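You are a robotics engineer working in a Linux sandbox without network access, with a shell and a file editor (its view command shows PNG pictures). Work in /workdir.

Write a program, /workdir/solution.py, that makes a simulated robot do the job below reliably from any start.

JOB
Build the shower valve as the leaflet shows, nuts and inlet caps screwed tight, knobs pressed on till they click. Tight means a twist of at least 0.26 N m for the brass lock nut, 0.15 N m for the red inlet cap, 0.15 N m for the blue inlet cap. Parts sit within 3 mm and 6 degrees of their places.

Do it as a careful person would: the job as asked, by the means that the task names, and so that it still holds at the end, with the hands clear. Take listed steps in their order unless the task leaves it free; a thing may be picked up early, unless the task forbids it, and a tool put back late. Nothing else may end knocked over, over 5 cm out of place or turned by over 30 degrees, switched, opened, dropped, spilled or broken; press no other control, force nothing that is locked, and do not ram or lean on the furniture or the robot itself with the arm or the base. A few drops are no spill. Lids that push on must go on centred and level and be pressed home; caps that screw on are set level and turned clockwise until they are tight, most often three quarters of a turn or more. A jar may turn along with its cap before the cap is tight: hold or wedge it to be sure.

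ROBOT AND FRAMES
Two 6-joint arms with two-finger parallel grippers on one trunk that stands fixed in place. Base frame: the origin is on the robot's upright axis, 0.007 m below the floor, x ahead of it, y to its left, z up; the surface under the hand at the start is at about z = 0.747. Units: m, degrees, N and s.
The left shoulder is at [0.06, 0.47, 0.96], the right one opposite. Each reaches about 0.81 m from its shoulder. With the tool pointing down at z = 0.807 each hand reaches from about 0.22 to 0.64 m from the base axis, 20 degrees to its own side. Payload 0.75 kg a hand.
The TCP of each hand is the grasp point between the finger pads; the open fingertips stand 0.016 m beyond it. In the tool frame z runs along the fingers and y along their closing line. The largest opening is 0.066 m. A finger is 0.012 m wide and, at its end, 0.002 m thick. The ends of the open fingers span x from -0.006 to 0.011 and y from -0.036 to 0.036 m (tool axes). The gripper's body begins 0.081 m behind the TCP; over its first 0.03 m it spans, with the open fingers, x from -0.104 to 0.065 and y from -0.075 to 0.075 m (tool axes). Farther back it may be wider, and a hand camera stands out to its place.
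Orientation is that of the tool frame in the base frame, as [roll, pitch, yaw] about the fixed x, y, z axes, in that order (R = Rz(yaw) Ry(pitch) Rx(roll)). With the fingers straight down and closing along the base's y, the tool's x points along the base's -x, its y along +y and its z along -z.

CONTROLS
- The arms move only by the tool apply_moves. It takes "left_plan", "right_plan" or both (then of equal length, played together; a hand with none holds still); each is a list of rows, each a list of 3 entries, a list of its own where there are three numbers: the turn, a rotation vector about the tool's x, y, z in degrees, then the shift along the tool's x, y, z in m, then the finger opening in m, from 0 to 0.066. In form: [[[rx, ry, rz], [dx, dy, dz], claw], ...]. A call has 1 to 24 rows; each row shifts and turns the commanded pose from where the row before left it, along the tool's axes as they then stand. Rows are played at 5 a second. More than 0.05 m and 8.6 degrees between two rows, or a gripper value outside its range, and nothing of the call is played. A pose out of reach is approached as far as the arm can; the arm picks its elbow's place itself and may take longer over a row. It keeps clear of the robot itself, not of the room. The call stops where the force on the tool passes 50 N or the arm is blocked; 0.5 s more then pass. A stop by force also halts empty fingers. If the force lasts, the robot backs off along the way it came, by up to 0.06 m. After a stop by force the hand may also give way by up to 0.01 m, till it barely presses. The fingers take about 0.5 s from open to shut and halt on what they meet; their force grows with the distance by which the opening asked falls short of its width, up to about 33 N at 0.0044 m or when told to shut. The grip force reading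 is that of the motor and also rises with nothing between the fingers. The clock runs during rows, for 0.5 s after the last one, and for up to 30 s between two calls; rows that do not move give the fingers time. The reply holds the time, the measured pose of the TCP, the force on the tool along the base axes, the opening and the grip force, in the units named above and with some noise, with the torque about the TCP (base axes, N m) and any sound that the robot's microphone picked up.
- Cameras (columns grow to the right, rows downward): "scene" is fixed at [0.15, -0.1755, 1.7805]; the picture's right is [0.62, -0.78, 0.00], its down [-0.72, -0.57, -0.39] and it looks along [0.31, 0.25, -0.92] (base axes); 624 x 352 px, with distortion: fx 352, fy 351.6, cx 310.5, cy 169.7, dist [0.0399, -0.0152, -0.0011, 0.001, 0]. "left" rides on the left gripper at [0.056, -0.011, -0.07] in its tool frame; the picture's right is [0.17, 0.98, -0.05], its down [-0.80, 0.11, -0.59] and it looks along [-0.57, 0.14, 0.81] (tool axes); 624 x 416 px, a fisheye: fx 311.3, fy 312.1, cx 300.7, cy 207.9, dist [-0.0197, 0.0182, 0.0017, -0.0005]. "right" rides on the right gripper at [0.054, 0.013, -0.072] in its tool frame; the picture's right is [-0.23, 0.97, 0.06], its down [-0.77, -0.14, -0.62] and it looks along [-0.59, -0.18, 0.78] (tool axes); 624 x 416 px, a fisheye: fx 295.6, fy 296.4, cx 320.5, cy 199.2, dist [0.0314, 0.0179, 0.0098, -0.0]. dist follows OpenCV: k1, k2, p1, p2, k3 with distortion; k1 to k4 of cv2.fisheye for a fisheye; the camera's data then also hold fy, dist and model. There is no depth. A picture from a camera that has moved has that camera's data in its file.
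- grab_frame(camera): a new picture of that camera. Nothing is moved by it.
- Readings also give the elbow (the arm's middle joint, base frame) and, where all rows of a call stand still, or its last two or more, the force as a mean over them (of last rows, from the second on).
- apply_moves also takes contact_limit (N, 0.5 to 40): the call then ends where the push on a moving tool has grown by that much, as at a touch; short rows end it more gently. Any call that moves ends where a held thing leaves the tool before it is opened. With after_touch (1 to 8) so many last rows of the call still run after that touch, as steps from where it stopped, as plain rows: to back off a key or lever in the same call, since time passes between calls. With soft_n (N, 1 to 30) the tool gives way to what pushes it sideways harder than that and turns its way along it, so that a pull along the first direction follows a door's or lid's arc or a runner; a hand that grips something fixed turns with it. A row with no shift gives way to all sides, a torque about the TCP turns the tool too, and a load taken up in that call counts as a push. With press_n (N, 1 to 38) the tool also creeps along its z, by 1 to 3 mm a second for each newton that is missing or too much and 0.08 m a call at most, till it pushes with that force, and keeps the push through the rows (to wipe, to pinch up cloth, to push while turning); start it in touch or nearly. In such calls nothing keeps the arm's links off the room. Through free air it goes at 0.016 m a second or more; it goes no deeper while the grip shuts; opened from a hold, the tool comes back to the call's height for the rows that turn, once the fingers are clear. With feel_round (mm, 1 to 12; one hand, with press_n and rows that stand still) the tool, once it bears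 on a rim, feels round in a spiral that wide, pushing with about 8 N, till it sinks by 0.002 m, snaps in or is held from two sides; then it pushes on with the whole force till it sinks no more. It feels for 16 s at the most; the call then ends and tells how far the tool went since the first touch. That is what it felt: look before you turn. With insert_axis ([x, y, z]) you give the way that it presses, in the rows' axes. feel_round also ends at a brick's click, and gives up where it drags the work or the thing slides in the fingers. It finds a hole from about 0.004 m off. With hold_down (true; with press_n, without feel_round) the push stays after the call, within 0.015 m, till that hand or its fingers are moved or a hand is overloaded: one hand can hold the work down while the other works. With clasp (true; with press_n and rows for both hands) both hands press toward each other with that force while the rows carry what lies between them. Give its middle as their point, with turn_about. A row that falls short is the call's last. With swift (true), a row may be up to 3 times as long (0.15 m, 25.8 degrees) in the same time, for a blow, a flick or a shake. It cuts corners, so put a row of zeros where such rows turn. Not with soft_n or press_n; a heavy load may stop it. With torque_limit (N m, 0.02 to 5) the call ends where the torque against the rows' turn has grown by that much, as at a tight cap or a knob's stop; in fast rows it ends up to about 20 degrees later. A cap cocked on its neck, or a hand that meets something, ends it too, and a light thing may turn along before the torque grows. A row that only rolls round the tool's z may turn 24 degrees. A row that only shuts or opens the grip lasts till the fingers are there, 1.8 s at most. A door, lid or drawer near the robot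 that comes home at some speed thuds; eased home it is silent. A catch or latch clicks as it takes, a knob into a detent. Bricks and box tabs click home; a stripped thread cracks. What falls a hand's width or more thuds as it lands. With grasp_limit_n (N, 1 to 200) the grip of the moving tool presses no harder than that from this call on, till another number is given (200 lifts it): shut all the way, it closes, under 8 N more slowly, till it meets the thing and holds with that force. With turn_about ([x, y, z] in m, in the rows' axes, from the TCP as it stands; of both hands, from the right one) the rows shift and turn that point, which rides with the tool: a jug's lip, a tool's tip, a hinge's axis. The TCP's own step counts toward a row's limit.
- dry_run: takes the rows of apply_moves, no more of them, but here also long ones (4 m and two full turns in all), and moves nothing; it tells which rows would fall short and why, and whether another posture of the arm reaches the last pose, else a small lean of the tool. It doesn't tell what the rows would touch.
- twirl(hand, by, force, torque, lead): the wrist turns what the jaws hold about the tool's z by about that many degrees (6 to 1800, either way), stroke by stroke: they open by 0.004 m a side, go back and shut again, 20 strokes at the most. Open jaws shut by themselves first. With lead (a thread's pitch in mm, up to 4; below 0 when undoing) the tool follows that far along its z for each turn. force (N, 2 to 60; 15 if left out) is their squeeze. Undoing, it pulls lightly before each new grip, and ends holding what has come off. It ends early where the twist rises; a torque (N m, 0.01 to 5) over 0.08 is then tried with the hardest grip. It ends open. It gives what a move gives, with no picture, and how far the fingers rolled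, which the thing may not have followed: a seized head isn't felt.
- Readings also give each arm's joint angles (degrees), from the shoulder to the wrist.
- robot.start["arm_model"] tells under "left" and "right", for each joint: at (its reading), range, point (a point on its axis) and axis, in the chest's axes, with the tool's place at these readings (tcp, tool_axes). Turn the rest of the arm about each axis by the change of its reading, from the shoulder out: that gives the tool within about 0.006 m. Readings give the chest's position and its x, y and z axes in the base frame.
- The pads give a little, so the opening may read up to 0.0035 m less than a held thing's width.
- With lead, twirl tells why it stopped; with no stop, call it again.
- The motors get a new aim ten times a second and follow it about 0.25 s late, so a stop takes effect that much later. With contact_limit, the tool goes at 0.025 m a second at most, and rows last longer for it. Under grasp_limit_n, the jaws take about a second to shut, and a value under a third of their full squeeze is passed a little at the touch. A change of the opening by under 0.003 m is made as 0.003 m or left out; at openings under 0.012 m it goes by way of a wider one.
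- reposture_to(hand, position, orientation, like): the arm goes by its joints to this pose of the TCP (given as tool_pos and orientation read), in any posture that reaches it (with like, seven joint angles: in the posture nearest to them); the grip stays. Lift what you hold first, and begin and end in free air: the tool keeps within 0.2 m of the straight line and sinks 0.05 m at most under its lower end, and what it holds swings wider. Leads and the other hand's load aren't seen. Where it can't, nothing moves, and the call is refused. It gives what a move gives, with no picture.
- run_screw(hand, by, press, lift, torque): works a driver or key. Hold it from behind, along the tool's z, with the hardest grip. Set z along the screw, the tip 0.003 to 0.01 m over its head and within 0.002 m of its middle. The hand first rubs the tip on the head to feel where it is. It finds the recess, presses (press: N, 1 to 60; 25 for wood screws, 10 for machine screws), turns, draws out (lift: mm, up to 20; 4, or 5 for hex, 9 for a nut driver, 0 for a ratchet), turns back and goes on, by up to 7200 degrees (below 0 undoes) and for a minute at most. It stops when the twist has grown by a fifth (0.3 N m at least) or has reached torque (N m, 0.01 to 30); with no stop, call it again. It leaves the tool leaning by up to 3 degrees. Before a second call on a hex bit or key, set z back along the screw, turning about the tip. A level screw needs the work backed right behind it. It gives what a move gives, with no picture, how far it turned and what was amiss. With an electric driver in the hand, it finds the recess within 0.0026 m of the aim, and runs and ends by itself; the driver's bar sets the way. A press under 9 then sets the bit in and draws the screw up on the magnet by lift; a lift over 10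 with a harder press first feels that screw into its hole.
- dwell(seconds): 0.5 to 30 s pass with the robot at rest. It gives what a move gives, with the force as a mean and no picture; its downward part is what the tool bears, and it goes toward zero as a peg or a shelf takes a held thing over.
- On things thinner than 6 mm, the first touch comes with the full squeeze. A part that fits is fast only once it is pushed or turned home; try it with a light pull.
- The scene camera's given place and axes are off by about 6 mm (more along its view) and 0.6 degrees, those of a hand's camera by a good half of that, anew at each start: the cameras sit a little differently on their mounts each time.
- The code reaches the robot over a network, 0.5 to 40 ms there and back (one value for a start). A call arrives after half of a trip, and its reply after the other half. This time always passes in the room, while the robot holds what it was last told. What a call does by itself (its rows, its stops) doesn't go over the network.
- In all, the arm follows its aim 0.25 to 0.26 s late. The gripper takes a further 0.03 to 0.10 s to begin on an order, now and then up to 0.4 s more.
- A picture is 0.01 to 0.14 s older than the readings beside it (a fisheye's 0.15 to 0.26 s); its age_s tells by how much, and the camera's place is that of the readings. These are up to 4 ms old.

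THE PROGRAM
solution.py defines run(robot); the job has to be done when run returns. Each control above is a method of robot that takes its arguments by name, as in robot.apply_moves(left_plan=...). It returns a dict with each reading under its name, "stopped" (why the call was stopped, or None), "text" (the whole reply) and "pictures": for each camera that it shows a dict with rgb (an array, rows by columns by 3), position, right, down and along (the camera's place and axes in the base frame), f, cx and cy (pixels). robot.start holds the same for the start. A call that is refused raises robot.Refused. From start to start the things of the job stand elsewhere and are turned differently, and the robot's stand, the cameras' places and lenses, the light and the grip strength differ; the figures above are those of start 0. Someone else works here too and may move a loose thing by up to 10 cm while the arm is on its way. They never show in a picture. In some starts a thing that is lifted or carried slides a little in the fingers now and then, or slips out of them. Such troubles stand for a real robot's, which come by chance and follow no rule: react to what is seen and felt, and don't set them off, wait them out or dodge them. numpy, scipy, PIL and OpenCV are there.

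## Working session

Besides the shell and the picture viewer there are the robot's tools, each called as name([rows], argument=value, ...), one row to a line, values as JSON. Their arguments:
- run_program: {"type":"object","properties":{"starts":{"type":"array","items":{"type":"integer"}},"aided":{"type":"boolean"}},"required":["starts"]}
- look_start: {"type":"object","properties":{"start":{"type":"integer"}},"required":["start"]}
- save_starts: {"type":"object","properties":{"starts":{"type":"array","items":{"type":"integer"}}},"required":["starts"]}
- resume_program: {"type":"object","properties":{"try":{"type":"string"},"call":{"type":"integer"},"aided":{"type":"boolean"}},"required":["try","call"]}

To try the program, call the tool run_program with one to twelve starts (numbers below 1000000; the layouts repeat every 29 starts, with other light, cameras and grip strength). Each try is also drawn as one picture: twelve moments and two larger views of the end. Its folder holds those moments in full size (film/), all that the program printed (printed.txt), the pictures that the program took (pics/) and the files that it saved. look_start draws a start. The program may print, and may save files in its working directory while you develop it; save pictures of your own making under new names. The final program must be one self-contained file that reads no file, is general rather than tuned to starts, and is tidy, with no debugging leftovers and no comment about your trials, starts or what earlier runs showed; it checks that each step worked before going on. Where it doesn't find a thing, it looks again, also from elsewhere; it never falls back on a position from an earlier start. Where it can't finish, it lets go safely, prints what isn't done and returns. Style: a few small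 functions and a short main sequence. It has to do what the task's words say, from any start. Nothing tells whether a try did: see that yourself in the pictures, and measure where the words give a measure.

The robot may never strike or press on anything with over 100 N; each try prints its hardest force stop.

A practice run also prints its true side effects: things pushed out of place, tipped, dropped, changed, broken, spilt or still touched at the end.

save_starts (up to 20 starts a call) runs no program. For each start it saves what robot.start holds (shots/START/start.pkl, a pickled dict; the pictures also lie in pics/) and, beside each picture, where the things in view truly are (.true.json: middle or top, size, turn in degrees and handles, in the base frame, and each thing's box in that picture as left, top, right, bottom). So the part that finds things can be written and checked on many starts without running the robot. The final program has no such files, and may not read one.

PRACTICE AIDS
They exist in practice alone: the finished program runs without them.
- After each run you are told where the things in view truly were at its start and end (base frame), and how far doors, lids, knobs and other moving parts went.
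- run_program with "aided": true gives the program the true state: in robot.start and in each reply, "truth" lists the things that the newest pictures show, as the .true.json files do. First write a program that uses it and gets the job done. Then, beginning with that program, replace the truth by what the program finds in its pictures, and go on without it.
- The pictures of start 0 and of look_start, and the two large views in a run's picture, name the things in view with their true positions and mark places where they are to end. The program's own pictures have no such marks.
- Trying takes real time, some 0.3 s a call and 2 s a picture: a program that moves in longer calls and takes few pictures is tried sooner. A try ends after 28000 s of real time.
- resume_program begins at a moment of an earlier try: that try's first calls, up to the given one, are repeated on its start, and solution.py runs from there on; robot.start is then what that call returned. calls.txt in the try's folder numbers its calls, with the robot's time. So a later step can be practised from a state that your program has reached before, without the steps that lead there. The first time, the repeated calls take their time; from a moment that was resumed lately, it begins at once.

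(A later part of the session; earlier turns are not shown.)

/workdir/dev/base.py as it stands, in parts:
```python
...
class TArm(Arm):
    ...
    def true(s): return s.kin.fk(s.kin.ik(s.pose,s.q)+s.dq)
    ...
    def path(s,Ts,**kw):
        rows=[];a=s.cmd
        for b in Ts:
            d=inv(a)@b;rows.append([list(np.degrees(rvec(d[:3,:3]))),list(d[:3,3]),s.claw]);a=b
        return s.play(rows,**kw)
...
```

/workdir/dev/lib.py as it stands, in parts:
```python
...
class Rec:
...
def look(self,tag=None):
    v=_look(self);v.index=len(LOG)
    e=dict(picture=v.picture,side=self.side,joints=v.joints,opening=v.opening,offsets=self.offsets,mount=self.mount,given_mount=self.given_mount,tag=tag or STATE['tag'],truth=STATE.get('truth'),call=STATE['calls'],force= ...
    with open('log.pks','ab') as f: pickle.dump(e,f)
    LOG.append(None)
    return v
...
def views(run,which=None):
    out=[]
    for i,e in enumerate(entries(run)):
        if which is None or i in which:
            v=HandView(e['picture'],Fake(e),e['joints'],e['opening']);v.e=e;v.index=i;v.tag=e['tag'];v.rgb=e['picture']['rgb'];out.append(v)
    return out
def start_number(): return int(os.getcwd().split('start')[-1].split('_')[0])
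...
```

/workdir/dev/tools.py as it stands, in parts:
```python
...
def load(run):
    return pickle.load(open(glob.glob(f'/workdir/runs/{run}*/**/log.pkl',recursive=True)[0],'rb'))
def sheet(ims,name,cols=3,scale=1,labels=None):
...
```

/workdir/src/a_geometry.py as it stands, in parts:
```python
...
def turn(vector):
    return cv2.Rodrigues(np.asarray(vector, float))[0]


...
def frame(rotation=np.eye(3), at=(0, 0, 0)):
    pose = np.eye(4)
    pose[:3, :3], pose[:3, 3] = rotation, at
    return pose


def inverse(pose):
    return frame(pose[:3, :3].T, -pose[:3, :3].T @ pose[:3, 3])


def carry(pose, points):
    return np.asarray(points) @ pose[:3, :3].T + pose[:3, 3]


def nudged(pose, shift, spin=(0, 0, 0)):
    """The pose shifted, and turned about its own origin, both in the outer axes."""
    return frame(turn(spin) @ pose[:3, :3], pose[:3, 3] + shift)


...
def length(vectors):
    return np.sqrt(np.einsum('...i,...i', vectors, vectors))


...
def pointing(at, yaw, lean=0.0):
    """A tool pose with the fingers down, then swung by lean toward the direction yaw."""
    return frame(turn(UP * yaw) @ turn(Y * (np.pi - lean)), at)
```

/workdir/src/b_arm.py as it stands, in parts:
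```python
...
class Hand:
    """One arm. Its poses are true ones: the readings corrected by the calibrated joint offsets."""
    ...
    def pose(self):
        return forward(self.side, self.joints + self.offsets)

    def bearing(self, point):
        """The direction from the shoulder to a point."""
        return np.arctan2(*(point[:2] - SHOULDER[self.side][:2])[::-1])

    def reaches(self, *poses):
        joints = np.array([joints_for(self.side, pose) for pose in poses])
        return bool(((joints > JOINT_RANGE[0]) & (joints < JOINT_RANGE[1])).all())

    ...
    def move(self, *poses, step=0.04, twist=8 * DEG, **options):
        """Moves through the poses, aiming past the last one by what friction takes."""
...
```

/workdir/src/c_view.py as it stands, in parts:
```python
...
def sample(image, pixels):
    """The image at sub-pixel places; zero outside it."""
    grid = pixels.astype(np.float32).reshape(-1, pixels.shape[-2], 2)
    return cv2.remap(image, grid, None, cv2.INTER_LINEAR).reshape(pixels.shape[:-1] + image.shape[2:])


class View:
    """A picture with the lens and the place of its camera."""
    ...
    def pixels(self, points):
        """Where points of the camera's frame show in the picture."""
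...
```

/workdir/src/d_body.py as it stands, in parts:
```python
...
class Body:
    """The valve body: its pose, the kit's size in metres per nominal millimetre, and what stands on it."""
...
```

```bash
cd /workdir; cat src/c_view.py src/d_body.py; cat dev/lib.py dev/tools.py dev/ed.py; cat solution.py
```

```text
# ---------------------------------------------------------------- pictures

def camera_pose(picture):
    axes = np.array([picture['right'], picture['down'], picture['along']]).T
    return frame(Rotation.from_matrix(axes).as_matrix(), picture['position'])


def sample(image, pixels):
    """The image at sub-pixel places; zero outside it."""
    grid = pixels.astype(np.float32).reshape(-1, pixels.shape[-2], 2)
    return cv2.remap(image, grid, None, cv2.INTER_LINEAR).reshape(pixels.shape[:-1] + image.shape[2:])


class View:
    """A picture with the lens and the place of its camera."""

    def __init__(self, picture):
        self.picture = picture
        self.image = cv2.GaussianBlur(np.asarray(picture['rgb'], np.float32), (0, 0), 0.7)

    @property
    def camera(self):
        return camera_pose(self.picture)

    def pixels(self, points):
        """Where points of the camera's frame show in the picture."""
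        k, (x, y, z) = [float(c) for c in self.picture['dist']], np.moveaxis(points, -1, 0)
        if self.picture['model'] == 'fisheye':
            radius = np.hypot(x, y) + 1e-12
            angle = np.arctan2(radius, z)
            t = np.minimum(angle * angle, 2.2)
            gain = angle * (1 + t * (k[0] + t * (k[1] + t * (k[2] + t * k[3])))) / radius
            u, v = x * gain, y * gain
        else:
            x, y = x / z, y / z
            t = np.minimum(x * x + y * y, 1.5)
            gain = 1 + t * (k[0] + t * (k[1] + t * k[4])) + 2 * k[2] * y + 2 * k[3] * x
            u, v = x * gain + k[3] * t, y * gain + k[2] * t
        return np.stack([u * self.picture['f'] + self.picture['cx'], v * self.picture['fy'] + self.picture['cy']], -1)

    def trace(self, points, tangents):
        """Pixels and picture normals of edge points of the camera's frame."""
        pixels = self.pixels(points)
        along = unit(self.pixels(points + 0.2 * MM * tangents) - pixels)
        return pixels, along[..., ::-1] * [-1, 1]

    @cached_property
    def free(self):
        """One where the picture shows the room."""
        return np.pad(np.ones(np.array(self.image.shape[:2]) - 8, np.float32), 4)

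    def nearest_edges(self, pixels, normals, reach):
        """How far along each normal the best edge lies, and whether there is one."""
        steps = np.arange(-reach - 1, reach + 1.01, 0.5)
        line = pixels[:, None] + normals[:, None] * steps[:, None]
        across = (normals[:, ::-1] * [-1, 1])[:, None]
        profile = sum(sample(self.image, line + k * across) for k in (-1, 0, 1)) / 3
        slope = length(profile[:, 2:] - profile[:, :-2]) * (sample(self.free, line[:, 1:-1]) > 0.5)
        before, peak, after = slope[:, :-2], slope[:, 1:-1], slope[:, 2:]
        merit = ((peak >= before) & (peak > after) & (peak > 5) & (before * after > 0)) \
            * np.minimum(peak, 25 + 0.1 * peak) * np.exp(-(steps[2:-2] / reach) ** 2)
        best = np.arange(len(pixels)), merit.argmax(1)
        curve = np.minimum(before[best] - 2 * peak[best] + after[best], -1e-6)
        return steps[2:-2][best[1]] + 0.25 * (before[best] - after[best]) / curve, merit[best] > 0


class HandView(View):
    """A picture of a hand camera, placed by the joint angles and the hand's calibration."""

    def __init__(self, picture, hand, joints, opening):
        super().__init__(picture)
        self.hand, self.joints, self.opening = hand, joints, opening

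    @property
    def tool(self):
        return forward(self.hand.side, self.joints + self.hand.offsets)

    @property
    def camera(self):
        return self.tool @ self.hand.mount

    @cached_property
    def free(self):
        dark = cv2.morphologyEx((self.image.max(2) < 35).astype(np.uint8), cv2.MORPH_OPEN, np.ones((3, 3)))
        _, labels = cv2.connectedComponents(dark)
        bad = (np.isin(labels, labels[-3]) & (dark > 0)).astype(np.float32)
        bad[:150] = 0
        return super().free * (1 - cv2.dilate(bad, np.ones((7, 7))))


def fit_edges(views, pose, edges_of, reaches, doubt):
    """Moves a pose until the model's edges lie on those of the pictures.

    edges_of(eye) gives the points and tangents seen from an eye in the model's frame; doubt is how far
    each of the pose's six values may be off. Returns the pose, the share of edges found and the fit's
    information matrix.
    """
    first, prior = pose, np.diag(1 / np.asarray(doubt) ** 2)
    cameras = [view.camera for view in views]
    for reach in reaches:
        slopes, misses, found = (np.concatenate(column) for column in zip(
            *[edge_misses(view, camera, pose, edges_of, reach) for view, camera in zip(views, cameras)]))
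        change = np.zeros(6)
        for width in (reach / 2, reach / 3, reach / 4):
            weight = found / (1 + ((misses - slopes @ change) / width) ** 2) / max(1, width) ** 2
            information = slopes.T * weight @ slopes
            change = np.linalg.solve(information + prior, slopes.T * weight @ misses - prior @ gap(pose, first))
        pose = nudged(pose, change[:3], change[3:])
    share = np.sum(found & (abs(misses - slopes @ change) < 0.8)) / (len(found) + 10)
    return pose, share, information


def edge_misses(view, camera, pose, edges_of, reach):
    """For each visible edge point: how the pose moves it, how far off its edge is, whether one is there."""
    relative = inverse(camera) @ pose
    points, tangents = edges_of(inverse(relative)[:3, 3])
    seen = carry(relative, points)
    pixels, normals = view.trace(seen, tangents @ relative[:3, :3].T)
    misses, found = view.nearest_edges(pixels, normals, reach)
    moved = view.pixels(seen + 0.1 * MM * camera[:3, None, :3]) - pixels
    slopes = (moved * normals).sum(-1).T / (0.1 * MM)
    slopes = np.c_[slopes, np.cross(points @ pose[:3, :3].T, slopes)]
    free = sample(view.free, pixels) > 0.5
    return slopes[free], misses[free] * found[free], found[free]


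# ---------------------------------------------------------------- the valve body
# Shapes are in nominal millimetres; the size of the whole kit is measured during calibration.
# A slab is (x, y, half length, half width, corner radius, top).

BORES = [(-65.45, 18.5), (0, 18.5), (65.45, 18.5)]
INLETS = [(-33.65, -35.9), (33.65, -35.9)]
BORE_TOP, INLET_TOP = 56, 41.3
PLATE, BLOCK = (0, 0, 110, 70, 11.6, 8), (0, 18.5, 91, 25.1, 12.5, 33.7)
LABELS = [(x, -59.5, 18.8, 7.15, 0.01, 8.2) for x, _ in INLETS]


def discs(centres, radius, top):
    return [(x, y, radius, radius, radius, top) for x, y in centres]


BODY_LINES = ([PLATE, BLOCK] + LABELS + discs(itertools.product((-99, 99), (-59, 59)), 3.35, 9.9)
              + discs(BORES, 11, BORE_TOP) + discs(BORES, 13.1, BORE_TOP)
              + discs(INLETS, 7.3, INLET_TOP) + discs(INLETS, 9.65, INLET_TOP))
BODY_SLABS = ([BLOCK] + discs(BORES, 13.5, BORE_TOP) + discs(BORES, 17, 42)
              + discs(INLETS, 10, INLET_TOP) + discs(INLETS, 13, 32)
              + [slab for s in (-1, 1) for slab in
                 [(34 * s, -20, 7, 20, 1, 28), (50 * s, -36, 14, 11, 1, 30), (66 * s, 52, 11, 10, 1, 30)]])


def outline(slab, spacing):
    """Points round the top of a slab, and the outward normals there."""
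    x, y, half_x, half_y, radius, top = slab
    a, b = half_x - radius, half_y - radius
    knots = np.cumsum(np.array([0] + [2 * b, np.pi * radius / 2, 2 * a, np.pi * radius / 2] * 2) + 1e-9)
    along = np.arange(spacing / 2, knots[-1], spacing)
    angle = np.interp(along, knots, np.arange(9) // 2 * np.pi / 2)
    normals = np.c_[np.cos(angle), np.sin(angle), 0 * angle]
    core = np.c_[x + a * np.interp(along, knots, [1, 1, 1, -1, -1, -1, -1, 1, 1]),
                 y + b * np.interp(along, knots, [-1, 1, 1, 1, 1, -1, -1, -1, -1]), 0 * angle + top]
    return core + radius * normals, normals


def beside(points, slab):
    """How far points lie outside a slab, seen from above."""
    x, y, half_x, half_y, radius, _ = slab
    return np.hypot(np.maximum(abs(points[..., 0] - x) - half_x + radius, 0),
                    np.maximum(abs(points[..., 1] - y) - half_y + radius, 0)) - radius


def hidden(points, eye, slabs):
    """Which points the slabs hide from the eye."""
    rays = (eye - points) / np.maximum(eye[2] - points[:, 2:], 1)
    covered = np.zeros(len(points), bool)
    for slab in slabs:
        low = np.flatnonzero(~covered & (points[:, 2] < slab[5] - 1))
        rise = (slab[5] - points[low, 2:]) * np.linspace(0.05, 1, 6)
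        covered[low] = (beside(points[low, None] + rays[low, None] * rise[..., None], slab) < 1).any(1)
    return covered


class Body:
    """The valve body: its pose, the kit's size in metres per nominal millimetre, and what stands on it."""
    points, normals = (np.concatenate(column) for column in zip(*[outline(slab, 3) for slab in BODY_LINES]))

    def __init__(self, pose, size):
        self.pose, self.size, self.slabs = pose, size, list(BODY_SLABS)

    def edges(self, eye):
        eye = eye / self.size
        flank = (beside(self.points, PLATE) > -0.1) & (((eye - self.points) * self.normals).sum(1) > 0)
        shown = ~flank & ~hidden(self.points, eye, self.slabs)
        return self.points[shown] * self.size, np.cross(UP, self.normals[shown])

    def spot(self, place, height):
        """The pose of a point of the body."""
        return self.pose @ frame(at=np.r_[place, height] * self.size)


def body_guesses(view, middle, span, yaws, size):
    """Likely poses of the body, from the look of its grey plate round the brass."""
    cell = 4 * MM

    def ground(half):
        steps = np.arange(-half, half + cell / 2, cell)
        return np.stack(np.meshgrid(steps, steps, [PLATE[5] * size], indexing='ij'), -1)[:, :, 0]

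    field, patch = ground(span + 0.14) + middle, ground(0.14)
    pixels = view.pixels(carry(inverse(view.camera), field))
    red, _, blue = np.moveaxis(sample(view.image, pixels), -1, 0)
    free = sample(view.free, pixels) > 0.5
    warmth = np.maximum(red, 2.5 * (red - blue))
    warm = (np.clip(warmth / np.percentile(warmth[free], 80), 0.4, 0.8) - 0.6) * free
    guesses = []
    for yaw in yaws:
        local = (patch @ turn(UP * yaw) / size).reshape(-1, 3)
        rim = beside(local, PLATE)
        brass = hidden(local, (view.camera[:3, 3] - middle) @ turn(UP * yaw) / size, BODY_SLABS)
        zones = [(rim < 0) & ~brass, brass, (rim > 0) & (rim < 14)]
        pattern = sum(weight * zone / zone.sum() for weight, zone in zip((-2, 1, 1), zones))
        match = cv2.matchTemplate(np.float32(warm), np.float32(pattern).reshape(patch.shape[:2]), cv2.TM_CCORR)
        place = field[tuple(np.array(np.unravel_index(match.argmax(), match.shape)) + len(patch) // 2)]
        guesses.append((match.max(), frame(turn(UP * yaw), [place[0], place[1], middle[2]])))
    return [pose for _, pose in sorted(guesses, key=lambda guess: -guess[0])[:4]]


def find_body(view, body, span, yaws):
    """The best fit of the body in a picture, searched within span of where it is thought to be."""
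    best = None, 0, None
    for guess in body_guesses(view, body.pose[:3, 3], span, yaws, body.size):
        for stretch in (0, 0.05, -0.05):
            start = nudged(guess, stretch * (guess[:3, 3] - view.camera[:3, 3]))
            fit = fit_edges([view], start, body.edges, (12, 9, 7, 5, 4, 3, 2, 1.5), [0.02] * 3 + [4 * DEG] * 3)
            best = max(best, fit, key=lambda candidate: candidate[1])
            if best[1] > 0.7:
                return best
    return best


# ---------------------------------------------------------------- calibration

def vantage(hand, target, distance, yaw, lean):
    """The tool pose from which the camera sees the target just ahead of the fingertips."""
    pose = pointing(np.zeros(3), yaw, lean)
    return nudged(pose, target - carry(pose @ hand.mount, distance * unit(np.array([0, -0.3, 1]))))


def first_sight(hand):
    """Looks over the middle of the table from several places until the body is found."""
    for place in ((0.44, 0.03), (0.42, 0.13), (0.42, -0.07), (0.52, 0.03), (0.34, 0.03), (0.4, 0.22)):
        body = Body(frame(at=[*place, 0.742]), 1.06 * MM)
        middle = body.pose[:3, 3]
        poses = [vantage(hand, middle, 0.4, hand.bearing(middle), lean * DEG) for lean in range(5, 45, 5)]
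        hand.move(next(filter(hand.reaches, poses)))
        view = hand.look()
        body.pose, share, _ = find_body(view, body, 0.2, np.arange(0, 360, 8) * DEG)
        if share > 0.55:
            return body
    raise Trouble('the valve body is not found')


def solve_calibration(body, hands, sights):
    """Fits joint offsets, camera mounts and the body's pose and size to the sightings."""
    anchor = frame(turn(UP * np.arctan2(body.pose[1, 0], body.pose[0, 0])), [*body.pose[:2, 3], 0.742])
    doubt = np.r_[0.1, 0.1, 0.015, 0.1 * DEG, 0.1 * DEG, 1, 0.06 * MM,
                  ([1 * DEG, 1.5 * DEG, 2 * DEG] + [3 * DEG] * 3 + [3 * MM] * 3 + [0.25 * DEG] * 3) * len(hands)]

    def misses(scaled):
        values = scaled * doubt
        body.pose, body.size = nudged(anchor, values[:3], values[3:6]), 1.06 * MM + values[6]
        for hand, own in zip(hands, values[7:].reshape(-1, 12)):
            hand.offsets, hand.mount = own[:6], nudged(hand.given_mount, own[6:9], own[9:])
        errors = [weight @ gap(view.camera @ frame(seen[:3, :3], seen[:3, 3] * body.size), body.pose)
                  for view, seen, weight in sights]
        return np.concatenate([scaled] + [error / (1 + error @ error / 30) ** 0.25 for error in errors])

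    misses(least_squares(misses, np.zeros(len(doubt)), method='lm', xtol=1e-4, ftol=1e-4).x)


def calibrate(body, hand, hands, sights):
    """Looks at the body from many postures and learns from that where the hand truly is."""
    play = np.diag(np.array([0.25 * MM] * 3 + [0.06 * DEG] * 3) ** 2)
    count = len(sights)
    for distance, yaw, lean, roll in ((0.34, 0, 10, 0), (0.28, 0, 0, 0), (0.28, 0, 25, 0), (0.28, 30, 20, 20),
                                      (0.25, 0, 0, 60), (0.27, -20, 15, 120), (0.27, 0, 0, 150), (0.22, 0, 0, 0),
                                      (0.28, -30, 20, -20), (0.25, 0, 0, -60), (0.27, 20, 15, -120),
                                      (0.27, 0, 0, -150)):
        middle = body.spot((0, 0), 30)[:3, 3]
        poses = [vantage(hand, middle, distance, hand.bearing(middle) + yaw * DEG, more * DEG)
                 @ frame(turn(-UP * roll * DEG)) for more in range(lean, 50, 3)]
        poses = [nudged(pose, UP * max(0, middle[2] + 0.11 - pose[2, 3])) for pose in poses]
        pose = next(filter(hand.reaches, poses), None)
        if pose is None:
            continue
        hand.move(pose)
        view = hand.look()
        heading = np.arctan2(body.pose[1, 0], body.pose[0, 0])
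        seen, share, information = find_body(view, body, 0.06, heading + np.arange(-12, 13, 6) * DEG)
        if share > 0.55:
            seen = inverse(view.camera) @ seen
            weight = np.linalg.cholesky(np.linalg.inv(np.linalg.inv(information) + play)).T
            sights.append((view, frame(seen[:3, :3], seen[:3, 3] / body.size), weight))
            solve_calibration(body, hands, sights)
    if len(sights) < count + 5:
        raise Trouble(f'the {hand.side} hand sees too little of the body')


"""development only: loads the source pieces and records what a try sees"""
import glob,pickle,time,os,sys
os.environ.setdefault('OPENBLAS_NUM_THREADS','1')
for _f in sorted(glob.glob('/workdir/src/[a-y]_*.py')): exec(compile(open(_f).read(),_f,'exec'))
cv2.setNumThreads(1)
np.set_printoptions(precision=2,suppress=True,linewidth=200)
LOG=[];STATE={'tag':'','calls':0}
def extra(r):
    return [l for l in r['text'].split('\n') if not l.startswith(('left_','right_','chest','time','left joints allow','right joints allow','stops so far'))]
class Rec:
    def __init__(s,robot): s.r=robot;s.start=robot.start;s.Refused=robot.Refused
    def __getattr__(s,n):
        def f(**k):
            r=getattr(s.r,n)(**k);STATE['calls']+=1
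            if 'truth' in r: STATE['truth']=r['truth']
            if 'time' in r: STATE['time']=r['time']
            if n!='grab_frame' and extra(r): print('   #',STATE['calls'],n,extra(r))
            return r
        return f
_look=Hand.look
def look(self,tag=None):
    v=_look(self);v.index=len(LOG)
    e=dict(picture=v.picture,side=self.side,joints=v.joints,opening=v.opening,offsets=self.offsets,mount=self.mount,given_mount=self.given_mount,tag=tag or STATE['tag'],truth=STATE.get('truth'),call=STATE['calls'],force=self.reading('wrist_force'))
    with open('log.pks','ab') as f: pickle.dump(e,f)
    LOG.append(None)
    return v
Hand.look=look
def show(h,tag=''):
    t=h.pose
    print(tag,'#%d'%STATE['calls'],np.round(t[:3,3]*1000,1),'z',np.round(t[:2,2]/DEG,1),'yaw',round(np.arctan2(-t[1,0],-t[0,0])/DEG,1),'F',h.reading('wrist_force'),'M',h.reading('moment'),'w',h.reading('width'),h.reading('grip_force'))
class Fake:
    def __init__(s,e): s.side,s.offsets,s.mount,s.given_mount=e['side'],e['offsets'],e['mount'],e['given_mount']
def entries(run):
    with open(glob.glob(f'/workdir/runs/{run}/log.pks')[0],'rb') as f:
        while True:
            try: yield pickle.load(f)
            except EOFError: return
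def views(run,which=None):
    out=[]
    for i,e in enumerate(entries(run)):
        if which is None or i in which:
            v=HandView(e['picture'],Fake(e),e['joints'],e['opening']);v.e=e;v.index=i;v.tag=e['tag'];v.rgb=e['picture']['rgb'];out.append(v)
    return out
def start_number(): return int(os.getcwd().split('start')[-1].split('_')[0])
from tools import sheet,plot
import sys,glob
sys.path.insert(0,'/workdir/dev')
from base import *
def load(run):
    return pickle.load(open(glob.glob(f'/workdir/runs/{run}*/**/log.pkl',recursive=True)[0],'rb'))
def sheet(ims,name,cols=3,scale=1,labels=None):
    ims=[cv2.resize(np.ascontiguousarray(i),None,fx=scale,fy=scale,interpolation=cv2.INTER_CUBIC if scale>1 else cv2.INTER_AREA) for i in ims]
    h=max(i.shape[0] for i in ims);w=max(i.shape[1] for i in ims)
    W=np.zeros((h*((len(ims)+cols-1)//cols),w*cols,3),np.uint8)
    for k,i in enumerate(ims):
        i=np.ascontiguousarray(i if i.ndim==3 else np.dstack([i]*3))
        t=str(labels[k] if labels is not None else k)
        cv2.putText(i,t,(3,13),0,0.45,(0,0,0),3);cv2.putText(i,t,(3,13),0,0.45,(255,255,0),1)
        W[h*(k//cols):h*(k//cols)+i.shape[0],w*(k%cols):w*(k%cols)+i.shape[1]]=i
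    cv2.imwrite(f'/workdir/tmp/{name}.png',W[...,::-1])
def plot(series,w=460,h=300,dots=True):
    im=np.full((h,w,3),255,np.uint8);a=np.concatenate([np.asarray(s).reshape(-1,2) for s in series]);lo=a.min(0);hi=a.max(0)+1e-9
    f=lambda s:np.round((np.asarray(s)-lo)/(hi-lo)*[w-60,-(h-40)]+[45,h-20]).astype(np.int32)
    for ax in (0,1):
        st=10**np.floor(np.log10(hi[ax]-lo[ax]));st=st/5 if (hi-lo)[ax]/st<2 else st/2 if (hi-lo)[ax]/st<5 else st
        for t in np.arange(np.ceil(lo[ax]/st)*st,hi[ax],st):
            p=f([[t,lo[1]],[t,hi[1]]] if ax==0 else [[lo[0],t],[hi[0],t]]);cv2.line(im,p[0],p[1],(215,215,215))
            cv2.putText(im,f'{round(t,6):g}',(p[0][0]-8,h-5) if ax==0 else (2,p[0][1]+4),0,0.35,(0,0,0))
    for s,c in zip(series,[(220,0,0),(0,0,220),(0,150,0),(0,0,0),(200,120,0),(150,0,150)]*9):
        p=f(s);cv2.polylines(im,[p],False,c)
        if dots:
            for q in p: cv2.circle(im,q,2,c,-1)
    return im
def sub(f,a,b):
    f='/workdir/'+f;s=open(f).read();assert s.count(a)==1,(f,s.count(a),a);open(f,'w').write(s.replace(a,b))
def between(f,a,b,new):
    f='/workdir/'+f;s=open(f).read();i=s.index(a);j=s.index(b,i+1) if b else len(s);open(f,'w').write(s[:i]+new+s[j:])
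import sys
sys.path.insert(0,'/workdir/dev')
from lib import *
def park(h):
    s=1 if h.side=='left' else -1
    h.move(nudged(h.pose,UP*max(0,1.0-h.pose[2,3])),pointing([0.3,0.42*s,1.02],0))
def run(robot):
    robot=Rec(robot)
    L,R=hands=Hand(robot,'left'),Hand(robot,'right')
    park(R)
    body=first_sight(L);sights=[]
    calibrate(body,L,hands,sights);n=len(sights)
    park(L)
    calibrate(body,R,hands,sights)
    park(R)
    pickle.dump(dict(body=(body.pose,body.size),hands=[(h.offsets,h.mount,h.given_mount) for h in hands],sights=[(v.index,s,w) for v,s,w in sights]),open(f'/workdir/tmp/cal{start_number()}.pkl','wb'))
    print(n,len(sights),body.pose[:3,3]*1000,body.size*220e3,time.process_time())
```

View /workdir/start0/pics/000_scene.png

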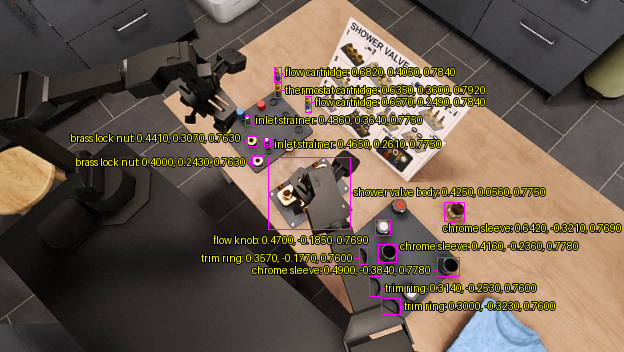

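View /workdir/start0/pics/000_left.png

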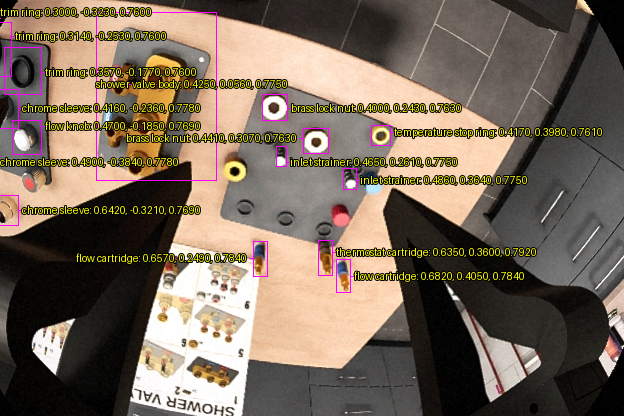

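```bash
cd /workdir; cat shots/0/pics/*scene.true.json 2>/dev/null | head -c 1500; ls shots/0 shots/0/pics; ls runs/009_start0; tail -3 runs/009_start0/calls.txt; ls tmp
```

```text
{"time_s": 0.0, "things": [{"name": "shower valve body", "centre": [0.425, 0.056, 0.775], "size": [0.219, 0.139, 0.056], "yaw": -16.0, "tilt": 0, "foot_top_z": [0.747, 0.803], "box": [268, 157, 350, 229]}, {"name": "flow cartridge", "centre": [0.682, 0.405, 0.784], "size": [0.02, 0.02, 0.073], "yaw": -157.0, "tilt": 0, "foot_top_z": [0.747, 0.82], "box": [274, 67, 281, 82]}, {"name": "chrome sleeve", "centre": [0.416, -0.236, 0.778], "size": [0.045, 0.045, 0.044], "yaw": 49.0, "tilt": 0, "foot_top_z": [0.756, 0.799], "box": [378, 244, 396, 262]}, {"name": "trim ring", "centre": [0.357, -0.177, 0.76], "size": [0.054, 0.054, 0.009], "yaw": -148.0, "tilt": 0, "foot_top_z": [0.756, 0.765], "box": [359, 247, 367, 264]}, {"name": "thermostat cartridge", "centre": [0.635, 0.36, 0.792], "size": [0.02, 0.02, 0.073], "yaw": -172.0, "tilt": 0, "foot_top_z": [0.756, 0.828], "box": [275, 81, 281, 97]}, {"name": "chrome sleeve", "centre": [0.642, -0.321, 0.769], "size": [0.045, 0.045, 0.044], "yaw": 0.0, "tilt": 0, "foot_top_z": [0.747, 0.791], "box": [444, 202, 464, 221]}, {"name": "trim ring", "centre": [0.314, -0.253, 0.76], "size": [0.054, 0.054, 0.009], "yaw": -167.0, "tilt": 0, "foot_top_z": [0.756, 0.765], "box": [369, 276, 381, 296]}, {"name": "flow cartridge", "centre": [0.657, 0.249, 0.784], "size": [0.02, 0.02, 0.073], "yaw": -14.0, "tilt": 0, "foot_top_z": [0.747, 0.82], "box": [305, 96, 311, 112]}, {"name": "chrome sleeve", "centre": [0.49, -0.384, 0.778], "size": [0.045, 0.04shots/0:
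pics
start.pkl

shots/0/pics:
000_left.json
000_left.png
000_left.true.json
000_right.json
000_right.png
000_right.true.json
000_scene.json
000_scene.png
000_scene.true.json
calls.txt
film
film.png
log.pks
pics
printed.txt
solution.py
78 108.0 s grab_frame
79 114.2 s apply_moves
80 115.9 s apply_moves
B005.pkl
a.png
cal0.pkl
cal10.pkl
cal3.pkl
cal7.pkl
l062.png
l069.png
s0_left.png
s0_right.png
s0_scene.png
scenes0.png
scenes1.png
scenes2.png
sfm005.pkl
stats.py
stats2.py
```

```bash
cd /workdir/dev; sed -n 1,14p t5.py; cat > t6.py <<'E'
from lib import *
import json
def truth(s):
    out={}
    for c in ('scene','left','right'):
        for t in json.load(open(f'/workdir/shots/{s}/pics/000_{c}.true.json'))['things']: out[(t['name'],tuple(t['centre']))]=t
    return list(out.values())
if __name__=='__main__':
  ims=[]
  for s in range(29):
    T=truth(s);b=[t for t in T if 'body' in t['name']]
    if not b: print(s,'none');continue
    b=b[0];k=b['size'][0]/220
    P=frame(turn(UP*b['yaw']*DEG),[*b['centre'][:2],b['foot_top_z'][0]])
    H=carry(P,np.c_[np.array(BORES+INLETS),np.zeros(5)]*k)
    dl=length((H-SHOULDER['left'])[:,:2]);dr=length((H-SHOULDER['right'])[:,:2])
    far=lambda n,side:max([length((np.array(t['centre'])-SHOULDER[side])[:2]) for t in T if n in t['name']]+[0])
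    print(s,b['centre'][:2],int(b['yaw']),round(k*1e3,2),'L',(dl*100).round().astype(int),'R',(dr*100).round().astype(int),'cart %.2f nut %.2f str %.2f sleeve %.2f ring %.2f knob %.2f'%(far('cartr','left'),far('nut','left'),far('strain','left'),far('sleeve','right'),far('trim','right'),far('knob','right')))
    st=pickle.load(open(f'/workdir/shots/{s}/start.pkl','rb'));v=View(st['pictures']['scene'])
    xs=np.arange(0.8,0.1,-0.004);ys=np.arange(0.5,-0.4,-0.004)
    G=np.stack(np.meshgrid(xs,ys,[P[2,3]+0.008],indexing='ij'),-1)[:,:,0]
    im=sample(np.float32(st['pictures']['scene']['rgb']),v.pixels(carry(inverse(v.camera),G))).astype(np.uint8)
    for sd in SHOULDER: im[abs(length((G-SHOULDER[sd])[...,:2])-0.585)<0.002]=(0,255,0)
    for h in H: cv2.circle(im,(int((0.5-h[1])/0.004),int((0.8-h[0])/0.004)),2,(255,0,255),-1)
    ims.append(im)
  sheet(ims,'a',cols=6)
E
python3 t6.py
```

```text
from lib import *
import json
def truth(s):
    return json.load(open(f'/workdir/shots/{s%29}/pics/000_scene.true.json'))['things']
def loadcal(run,s):
    c=pickle.load(open(f'/workdir/tmp/cal{s}.pkl','rb'));V=views(f'{run}_start{s}')
    H={}
    for v in V: v.hand=H.setdefault(v.hand.side,v.hand)
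    return Body(*c['body']),list(H.values()),[(V[i],a,w) for i,a,w in c['sights']]
if __name__=='__main__':
  for s in map(int,sys.argv[2:]):
    body,hands,sights=loadcal(sys.argv[1],s)
    t=time.time();solve_calibration(body,hands,sights);b=truth(s)[0]
    print(s,round(time.time()-t,1),'err',body.pose[:3,3]*1000-np.r_[b['centre'][:2],b['foot_top_z'][0]]*1000,round(body.size*220e3/b['size'][0]/1000,4))
0 [0.425, 0.056] -16 1.0 L [49 54 60 55 60] R [64 66 68 60 62] cart 0.64 nut 0.41 str 0.46 sleeve 0.60 ring 0.42 knob 0.50
1 [0.482, -0.028] 16 1.06 L [61 63 67 67 70] R [56 62 68 56 62] cart 0.70 nut 0.53 str 0.52 sleeve 0.65 ring 0.44 knob 0.53
2 [0.433, 0.048] 0 1.03 L [51 55 60 57 61] R [62 65 69 59 63] cart 0.54 nut 0.37 str 0.33 sleeve 0.64 ring 0.46 knob 0.52
3 [0.437, 0.067] -156 1.0 L [59 57 55 53 51] R [70 65 59 70 65] cart 0.65 nut 0.42 str 0.33 sleeve 0.66 ring 0.47 knob 0.50
4 [0.4, 0.084] 159 1.0 L [58 52 47 53 47] R [65 63 62 69 68] cart 0.63 nut 0.52 str 0.39 sleeve 0.58 ring 0.41 knob 0.45
5 [0.504, -0.01] 13 1.1 L [60 64 68 67 71] R [59 65 71 59 65] cart 0.71 nut 0.50 str 0.55 sleeve 0.68 ring 0.51 knob 0.58
6 [0.419, 0.008] 110 1.11 L [65 58 51 63 56] R [54 58 62 61 65] cart 0.60 nut 0.30 str 0.43 sleeve 0.63 ring 0.44 knob 0.51
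7 [0.543, -0.003] 173 1.1 L [75 69 63 68 62] R [70 66 61 73 68] cart 0.72 nut 0.49 str 0.41 sleeve 0.67 ring 0.49 knob 0.53
8 [0.416, 0.008] 27 1.13 L [55 56 58 62 63] R [54 61 67 54 61] cart 0.55 nut 0.40 str 0.36 sleeve 0.64 ring 0.45 knob 0.51
9 [0.386, -0.086] -15 1.0 L [59 63 68 65 69] R [50 52 55 46 49] cart 0.62 nut 0.45 str 0.56 sleeve 0.53 ring 0.34 knob 0.32
10 [0.426, -0.038] -119 1.08 L [62 64 68 58 61] R [64 57 50 60 52] cart 0.75 nut 0.54 str 0.57 sleeve 0.51 ring 0.39 knob 0.46
11 [0.396, -0.068] -168 1.02 L [68 65 63 61 59] R [57 51 46 57 52] cart 0.59 nut 0.48 str 0.33 sleeve 0.54 ring 0.35 knob 0.40
12 [0.473, 0.03] 164 1.1 L [68 61 55 62 55] R [66 63 60 70 67] cart 0.58 nut 0.48 str 0.48 sleeve 0.55 ring 0.40 knob 0.42
13 [0.43, 0.037] -135 1.1 L [59 59 60 53 53] R [70 62 55 67 60] cart 0.60 nut 0.42 str 0.34 sleeve 0.59 ring 0.43 knob 0.46
14 [0.37, -0.02] -164 1.11 L [62 60 58 55 53] R [59 53 48 60 55] cart 0.62 nut 0.47 str 0.27 sleeve 0.52 ring 0.37 knob 0.42
15 [0.353, 0.149] 163 1.1 L [51 45 39 45 38] R [68 66 66 73 72] cart 0.55 nut 0.35 str 0.29 sleeve 0.55 ring 0.45 knob 0.44
16 [0.421, 0.108] -98 1.01 L [49 53 57 46 51] R [75 69 63 70 64] cart 0.62 nut 0.40 str 0.54 sleeve 0.72 ring 0.58 knob 0.57
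17 [0.424, 0.049] -156 1.0 L [60 57 56 53 51] R [68 62 57 68 63] cart 0.53 nut 0.42 str 0.33 sleeve 0.65 ring 0.41 knob 0.42
18 [0.344, 0.028] -135 1.06 L [53 54 56 48 50] R [64 57 50 62 55] cart 0.59 nut 0.41 str 0.36 sleeve 0.51 ring 0.39 knob 0.40
19 [0.458, 0.107] -178 1.1 L [61 55 51 54 48] R [73 68 64 75 71] cart 0.72 nut 0.46 str 0.45 sleeve 0.68 ring 0.50 knob 0.55
20 [0.448, 0.101] -168 1.02 L [59 55 52 53 49] R [73 68 63 74 69] cart 0.58 nut 0.39 str 0.27 sleeve 0.60 ring 0.45 knob 0.47
21 [0.472, -0.057] -23 1.05 L [60 66 72 66 72] R [58 60 63 54 56] cart 0.63 nut 0.45 str 0.44 sleeve 0.69 ring 0.42 knob 0.51
22 [0.372, 0.139] -81 1.12 L [41 47 53 40 47] R [76 70 64 69 63] cart 0.47 nut 0.22 str 0.27 sleeve 0.73 ring 0.51 knob 0.60
23 [0.443, 0.016] -73 1.11 L [54 60 67 54 61] R [68 64 60 61 56] cart 0.59 nut 0.44 str 0.51 sleeve 0.71 ring 0.42 knob 0.51
24 [0.505, 0.073] -169 1.12 L [66 61 57 59 54] R [75 69 63 76 70] cart 0.72 nut 0.44 str 0.50 sleeve 0.66 ring 0.51 knob 0.53
25 [0.526, 0.036] 173 1.04 L [70 65 60 65 59] R [72 67 63 74 70] cart 0.70 nut 0.58 str 0.58 sleeve 0.61 ring 0.53 knob 0.53
26 [0.432, 0.077] -168 1.09 L [60 56 53 53 49] R [70 65 60 72 66] cart 0.58 nut 0.37 str 0.36 sleeve 0.63 ring 0.46 knob 0.54
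27 [0.464, 0.008] -178 1.04 L [67 63 59 61 56] R [66 61 57 68 63] cart 0.63 nut 0.45 str 0.51 sleeve 0.71 ring 0.49 knob 0.57
28 [0.429, -0.029] -79 1.05 L [57 63 69 57 64] R [63 59 55 57 52] cart 0.63 nut 0.42 str 0.40 sleeve 0.59 ring 0.44 knob 0.48
```

View /workdir/tmp/a.png

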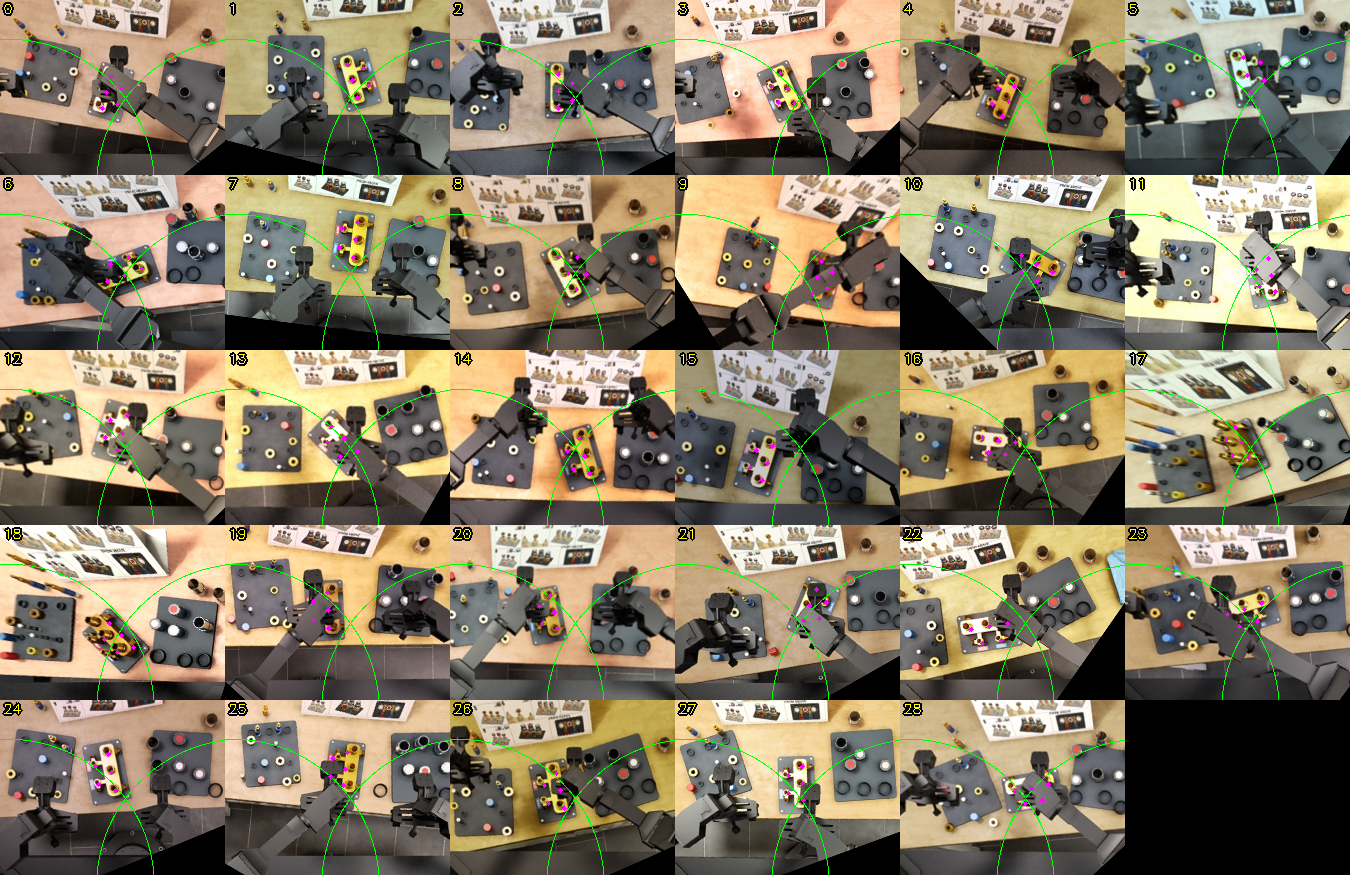

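```bash
cd /workdir; cat >> dev/lib.py <<'E'
def setup(robot):
    c=pickle.load(open(f'/workdir/tmp/cal{start_number()}.pkl','rb'));robot=Rec(robot);hands=[]
    for side,(o,m,g) in zip(('left','right'),c['hands']):
        h=Hand.__new__(Hand);h.robot,h.side,h.reply=robot,side,robot.start
        h.offsets,h.mount,h.given_mount=o,m,g;h.aim=h.joints;h.claw=OPEN;hands.append(h)
    return robot,Body(*c['body']),*hands
def crop(v,p,half=60):
    u=v.pixels(carry(inverse(v.camera),p)).round().astype(int)
    return cv2.getRectSubPix(np.ascontiguousarray(v.picture['rgb']),(2*half+1,2*half+1),(float(u[0]),float(u[1])))
E
cat > solution.py <<'E'
import sys
sys.path.insert(0,'/workdir/dev')
from lib import *
def park(h):
    s=1 if h.side=='left' else -1
    h.move(nudged(h.pose,UP*max(0,1.0-h.pose[2,3])),pointing([0.3,0.42*s,1.02],0))
def run(robot):
    robot,body,L,R=setup(robot)
    off=np.array([4.5,0.7,2.6])*MM
    for h,parts in ((L,dict(strainer=(.465,.261,.756,39),nut=(.4,.243,.756,15),stop=(.417,.398,.756,10),cap=(.562,.371,.756,23),thermo=(.635,.36,.756,73),flow=(.657,.249,.747,73))),
                    (R,dict(sleeve=(.416,-.236,.756,44),ring=(.314,-.253,.756,9),knob=(.47,-.185,.756,26),temp=(.557,-.185,.756,33)))):
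        for n,(x,y,z,H) in parts.items():
            top=np.array([x,y,z+H*MM])+off;b=h.bearing(top)
            for lean,d in ((0,(0.045,0,0.036)),(12,(0.02,0,0.034)),(35,(0.016,0,0.028))):
                for more in range(0,40,2):
                    p=pointing(top,b,(lean+more)*DEG)@frame(at=-np.array(d))
                    if h.reaches(p):break
                if lean==0: h.move(nudged(h.pose,UP*max(0,0.87-h.pose[2,3])),nudged(p,UP*max(0,0.87-p[2,3])))
                h.move(p);v=h.look((n,top-UP*H*MM/2));print(n,lean+more,gap(h.pose,p)/[MM,MM,MM,DEG,DEG,DEG])
        park(h)
E
```

```text
(no output)
```

resume_program(try="009_start0", call=80)

```text
start 0: the program ran to its end; ended at 297 s after 121 calls; force stops 0; side effects: none; picture: runs/010_start0/film.png
truly, at the start (base frame, m): shower valve body middle [0.425, 0.056, 0.775], turned -16.0 degrees; flow cartridge middle [0.682, 0.405, 0.784], turned -157.0 degrees; chrome sleeve middle [0.416, -0.236, 0.778], turned 49.0 degrees; trim ring middle [0.357, -0.177, 0.76], turned -148.0 degrees; thermostat cartridge middle [0.635, 0.36, 0.792], turned -172.0 degrees; chrome sleeve middle [0.642, -0.321, 0.769], turned 0.0 degrees; trim ring middle [0.314, -0.253, 0.76], turned -167.0 degrees; flow cartridge middle [0.657, 0.249, 0.784], turned -14.0 degrees; chrome sleeve middle [0.49, -0.384, 0.778], turned 104.0 degrees; trim ring middle [0.3, -0.323, 0.76], turned -73.0 degrees; temperature stop ring middle [0.417, 0.398, 0.761], turned -18.0 degrees; inlet strainer middle [0.465, 0.261, 0.775], turned 91.0 degrees; inlet strainer middle [0.486, 0.364, 0.775], turned 51.0 degrees; brass lock nut middle [0.441, 0.307, 0.763], turned 52.0 degrees; flow knob middle [0.47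, -0.185, 0.769], turned 83.0 degrees; brass lock nut middle [0.4, 0.243, 0.763], turned -112.0 degrees
truly, at the end (base frame, m): shower valve body middle [0.425, 0.056, 0.775], turned -16.0 degrees; flow cartridge middle [0.682, 0.405, 0.784], turned -157.0 degrees; chrome sleeve middle [0.405, -0.219, 0.778], turned 45.0 degrees; trim ring middle [0.357, -0.177, 0.76], turned -148.0 degrees; thermostat cartridge middle [0.635, 0.36, 0.792], turned -172.0 degrees; chrome sleeve middle [0.642, -0.321, 0.769], turned 0.0 degrees; trim ring middle [0.314, -0.253, 0.76], turned -167.0 degrees; flow cartridge middle [0.657, 0.249, 0.784], turned -14.0 degrees; chrome sleeve middle [0.49, -0.384, 0.778], turned 104.0 degrees; trim ring middle [0.3, -0.323, 0.76], turned -73.0 degrees; temperature stop ring middle [0.417, 0.398, 0.761], turned -18.0 degrees; inlet strainer middle [0.465, 0.261, 0.775], turned 91.0 degrees; inlet strainer middle [0.486, 0.364, 0.775], turned 51.0 degrees; brass lock nut middle [0.441, 0.307, 0.763], turned 52.0 degrees; flow knob middle [0.504, -0.276, 0.769], turned 101.0 degrees; brass lock nut middle [0.4, 0.243, 0.763], turned -112.0 degrees
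ody; short by 0.01 m and 5.0 degrees)"]
stop 12 [-104.99 -158.88   53.94   24.33 -108.09  -99.52]
   # 36 apply_moves ["left hand out of reach, approached as far as the arm can: row 1 (row 1: the arm would meet the robot's body; short by 0.022 m and 7.0 degrees)"]
   # 37 apply_moves ['left hand out of reach, approached as far as the arm can: row 7 (row 7: joint 5 at its end (1 is at the shoulder); short by 0.009 m and 4.0 degrees)']
stop 73 [ 22.35 -67.14 115.76 115.07 -57.55  -9.97]
cap 0 [ 1.27  1.85  1.29  0.48 -0.07 -0.12]
cap 12 [-0.76  0.44 -1.12  0.21  0.39 -0.38]
   # 50 apply_moves ['left hand out of reach, approached as far as the arm can: row 9 (row 9: joint 4, 6 at its end (1 is at the shoulder); short by 0.009 m and 4.0 degrees)']
cap 73 [ 3.79 -9.12  7.65 -3.18 -0.38 -2.4 ]
thermo 12 [-1.26  0.63 -2.49  0.29  0.18  0.2 ]
thermo 12 [-0.88  0.48  0.33  0.28  0.08  0.18]
thermo 35 [-1.02 -0.49  1.75 -0.12 -0.16 -0.14]
flow 22 [ 0.24 -0.35 -0.39  0.32  0.01 -0.06]
flow 16 [-3.76  0.24 -6.65  0.21  0.9  -0.14]
flow 35 [-3.24  0.64 -3.86  0.23  1.   -0.07]
sleeve 0 [ 0.72  0.49  0.08 -0.36  0.05  0.22]
sleeve 12 [-1.73 -0.37 -4.23 -0.47  0.58  0.06]
   # 83 apply_moves ['right hand out of reach, approached as far as the arm can: row 9 (row 9: joint 4, 6 at its end (1 is at the shoulder); short by 0.013 m and 5.0 degrees)']
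sleeve 73 [ 9.08 -7.53  9.41 -2.67 -2.74 -3.59]
ring 0 [-2.62 -4.71 -8.52 -1.11  1.22  0.01]
ring 12 [ 0.85  0.06 -3.02 -0.01  0.19 -0.45]
   # 94 apply_moves ["right hand out of reach, approached as far as the arm can: row 13 (row 13: the arm would meet the robot's body; short by 0.007 m and 4.0 degrees)"]
   # 95 apply_moves ["right hand out of reach, approached as far as the arm can: row 1 (row 1: the arm would meet the robot's body; short by 0.005 m and 5.0 degrees)"]
   # 96 apply_moves ["right hand out of reach, approached as far as the arm can: row 1 (row 1: the arm would meet the robot's body; short by 0.009 m and 5.0 degrees)"]
ring 73 [-92.71  11.16  -0.87 -13.49  96.07 -43.73]
knob 0 [ 0.78 -0.39 -0.81  0.08 -0.13  0.  ]
knob 12 [ 0.78 -0.97 -0.3  -0.17  0.05 -0.11]
   # 107 apply_moves ['right hand out of reach, approached as far as the arm can: row 9 (row 9: joint 4 at its end (1 is at the shoulder); short by 0.017 m and 5.0 degrees)']
knob 73 [14.72 -8.52  9.73 -2.44 -2.96 -4.05]
temp 6 [-0.85  1.25  4.71  0.22 -0.05  0.07]
temp 12 [ 0.08  0.08 -5.06  0.15  0.25 -0.21]
temp 35 [ 1.23  0.22  1.98  0.13 -0.26  0.29]
```

```bash
cd /workdir/dev; cat > t7.py <<'E'
from lib import *
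V=views(sys.argv[1]);sel=eval(sys.argv[2])
sheet([crop(V[i],V[i].tag[1],int(sys.argv[3])) for i in sel],'a',cols=int(sys.argv[4]),scale=float(sys.argv[5]),labels=[f'{i} {V[i].tag[0]}' for i in sel])
E
python3 t7.py 010_start0 "range(18)" 75 6 1.7; python3 -c "
import pickle;s=pickle.load(open('/workdir/shots/0/start.pkl','rb'));m=s['arm_model']['left'];print([ (j['range']) for j in m['joints']] if 'joints' in m else m)"
```

```text
{'at': [38.62, -0.36, 0.0, 83.67, 0.1, 97.3, 38.51], 'range': [[-175.0, 175.0], [-104.0, 70.0], [0.0, 0.0], [2.0, 178.0], [-175.0, 175.0], [-105.0, 126.0], [-175.0, 175.0]], 'point': [[0.06, 0.47, -0.048], [0.06, 0.47, 0.0], [0.06, 0.47, 0.0], [0.1051, 0.434, 0.3004], [0.2602, 0.31, 0.3237], [0.3378, 0.248, 0.3353], [0.3369, 0.2486, 0.2306]], 'axis': [[0.0, 0.0, -1.0], [0.6242, 0.7813, 0.0], [0.0, 0.0, 0.0], [0.6242, 0.7813, 0.0], [-0.776, 0.6199, -0.1165], [0.6243, 0.7812, -0.0018], [0.0095, -0.0053, 0.9999]], 'slides': [False, False, False, False, False, False, False], 'tcp': [0.336, 0.2491, 0.1356], 'tool_axes': [[-1.0, 0.0014, 0.0087], [0.0014, 1.0, 0.0053], [-0.0087, 0.0053, -0.9999]]}
```

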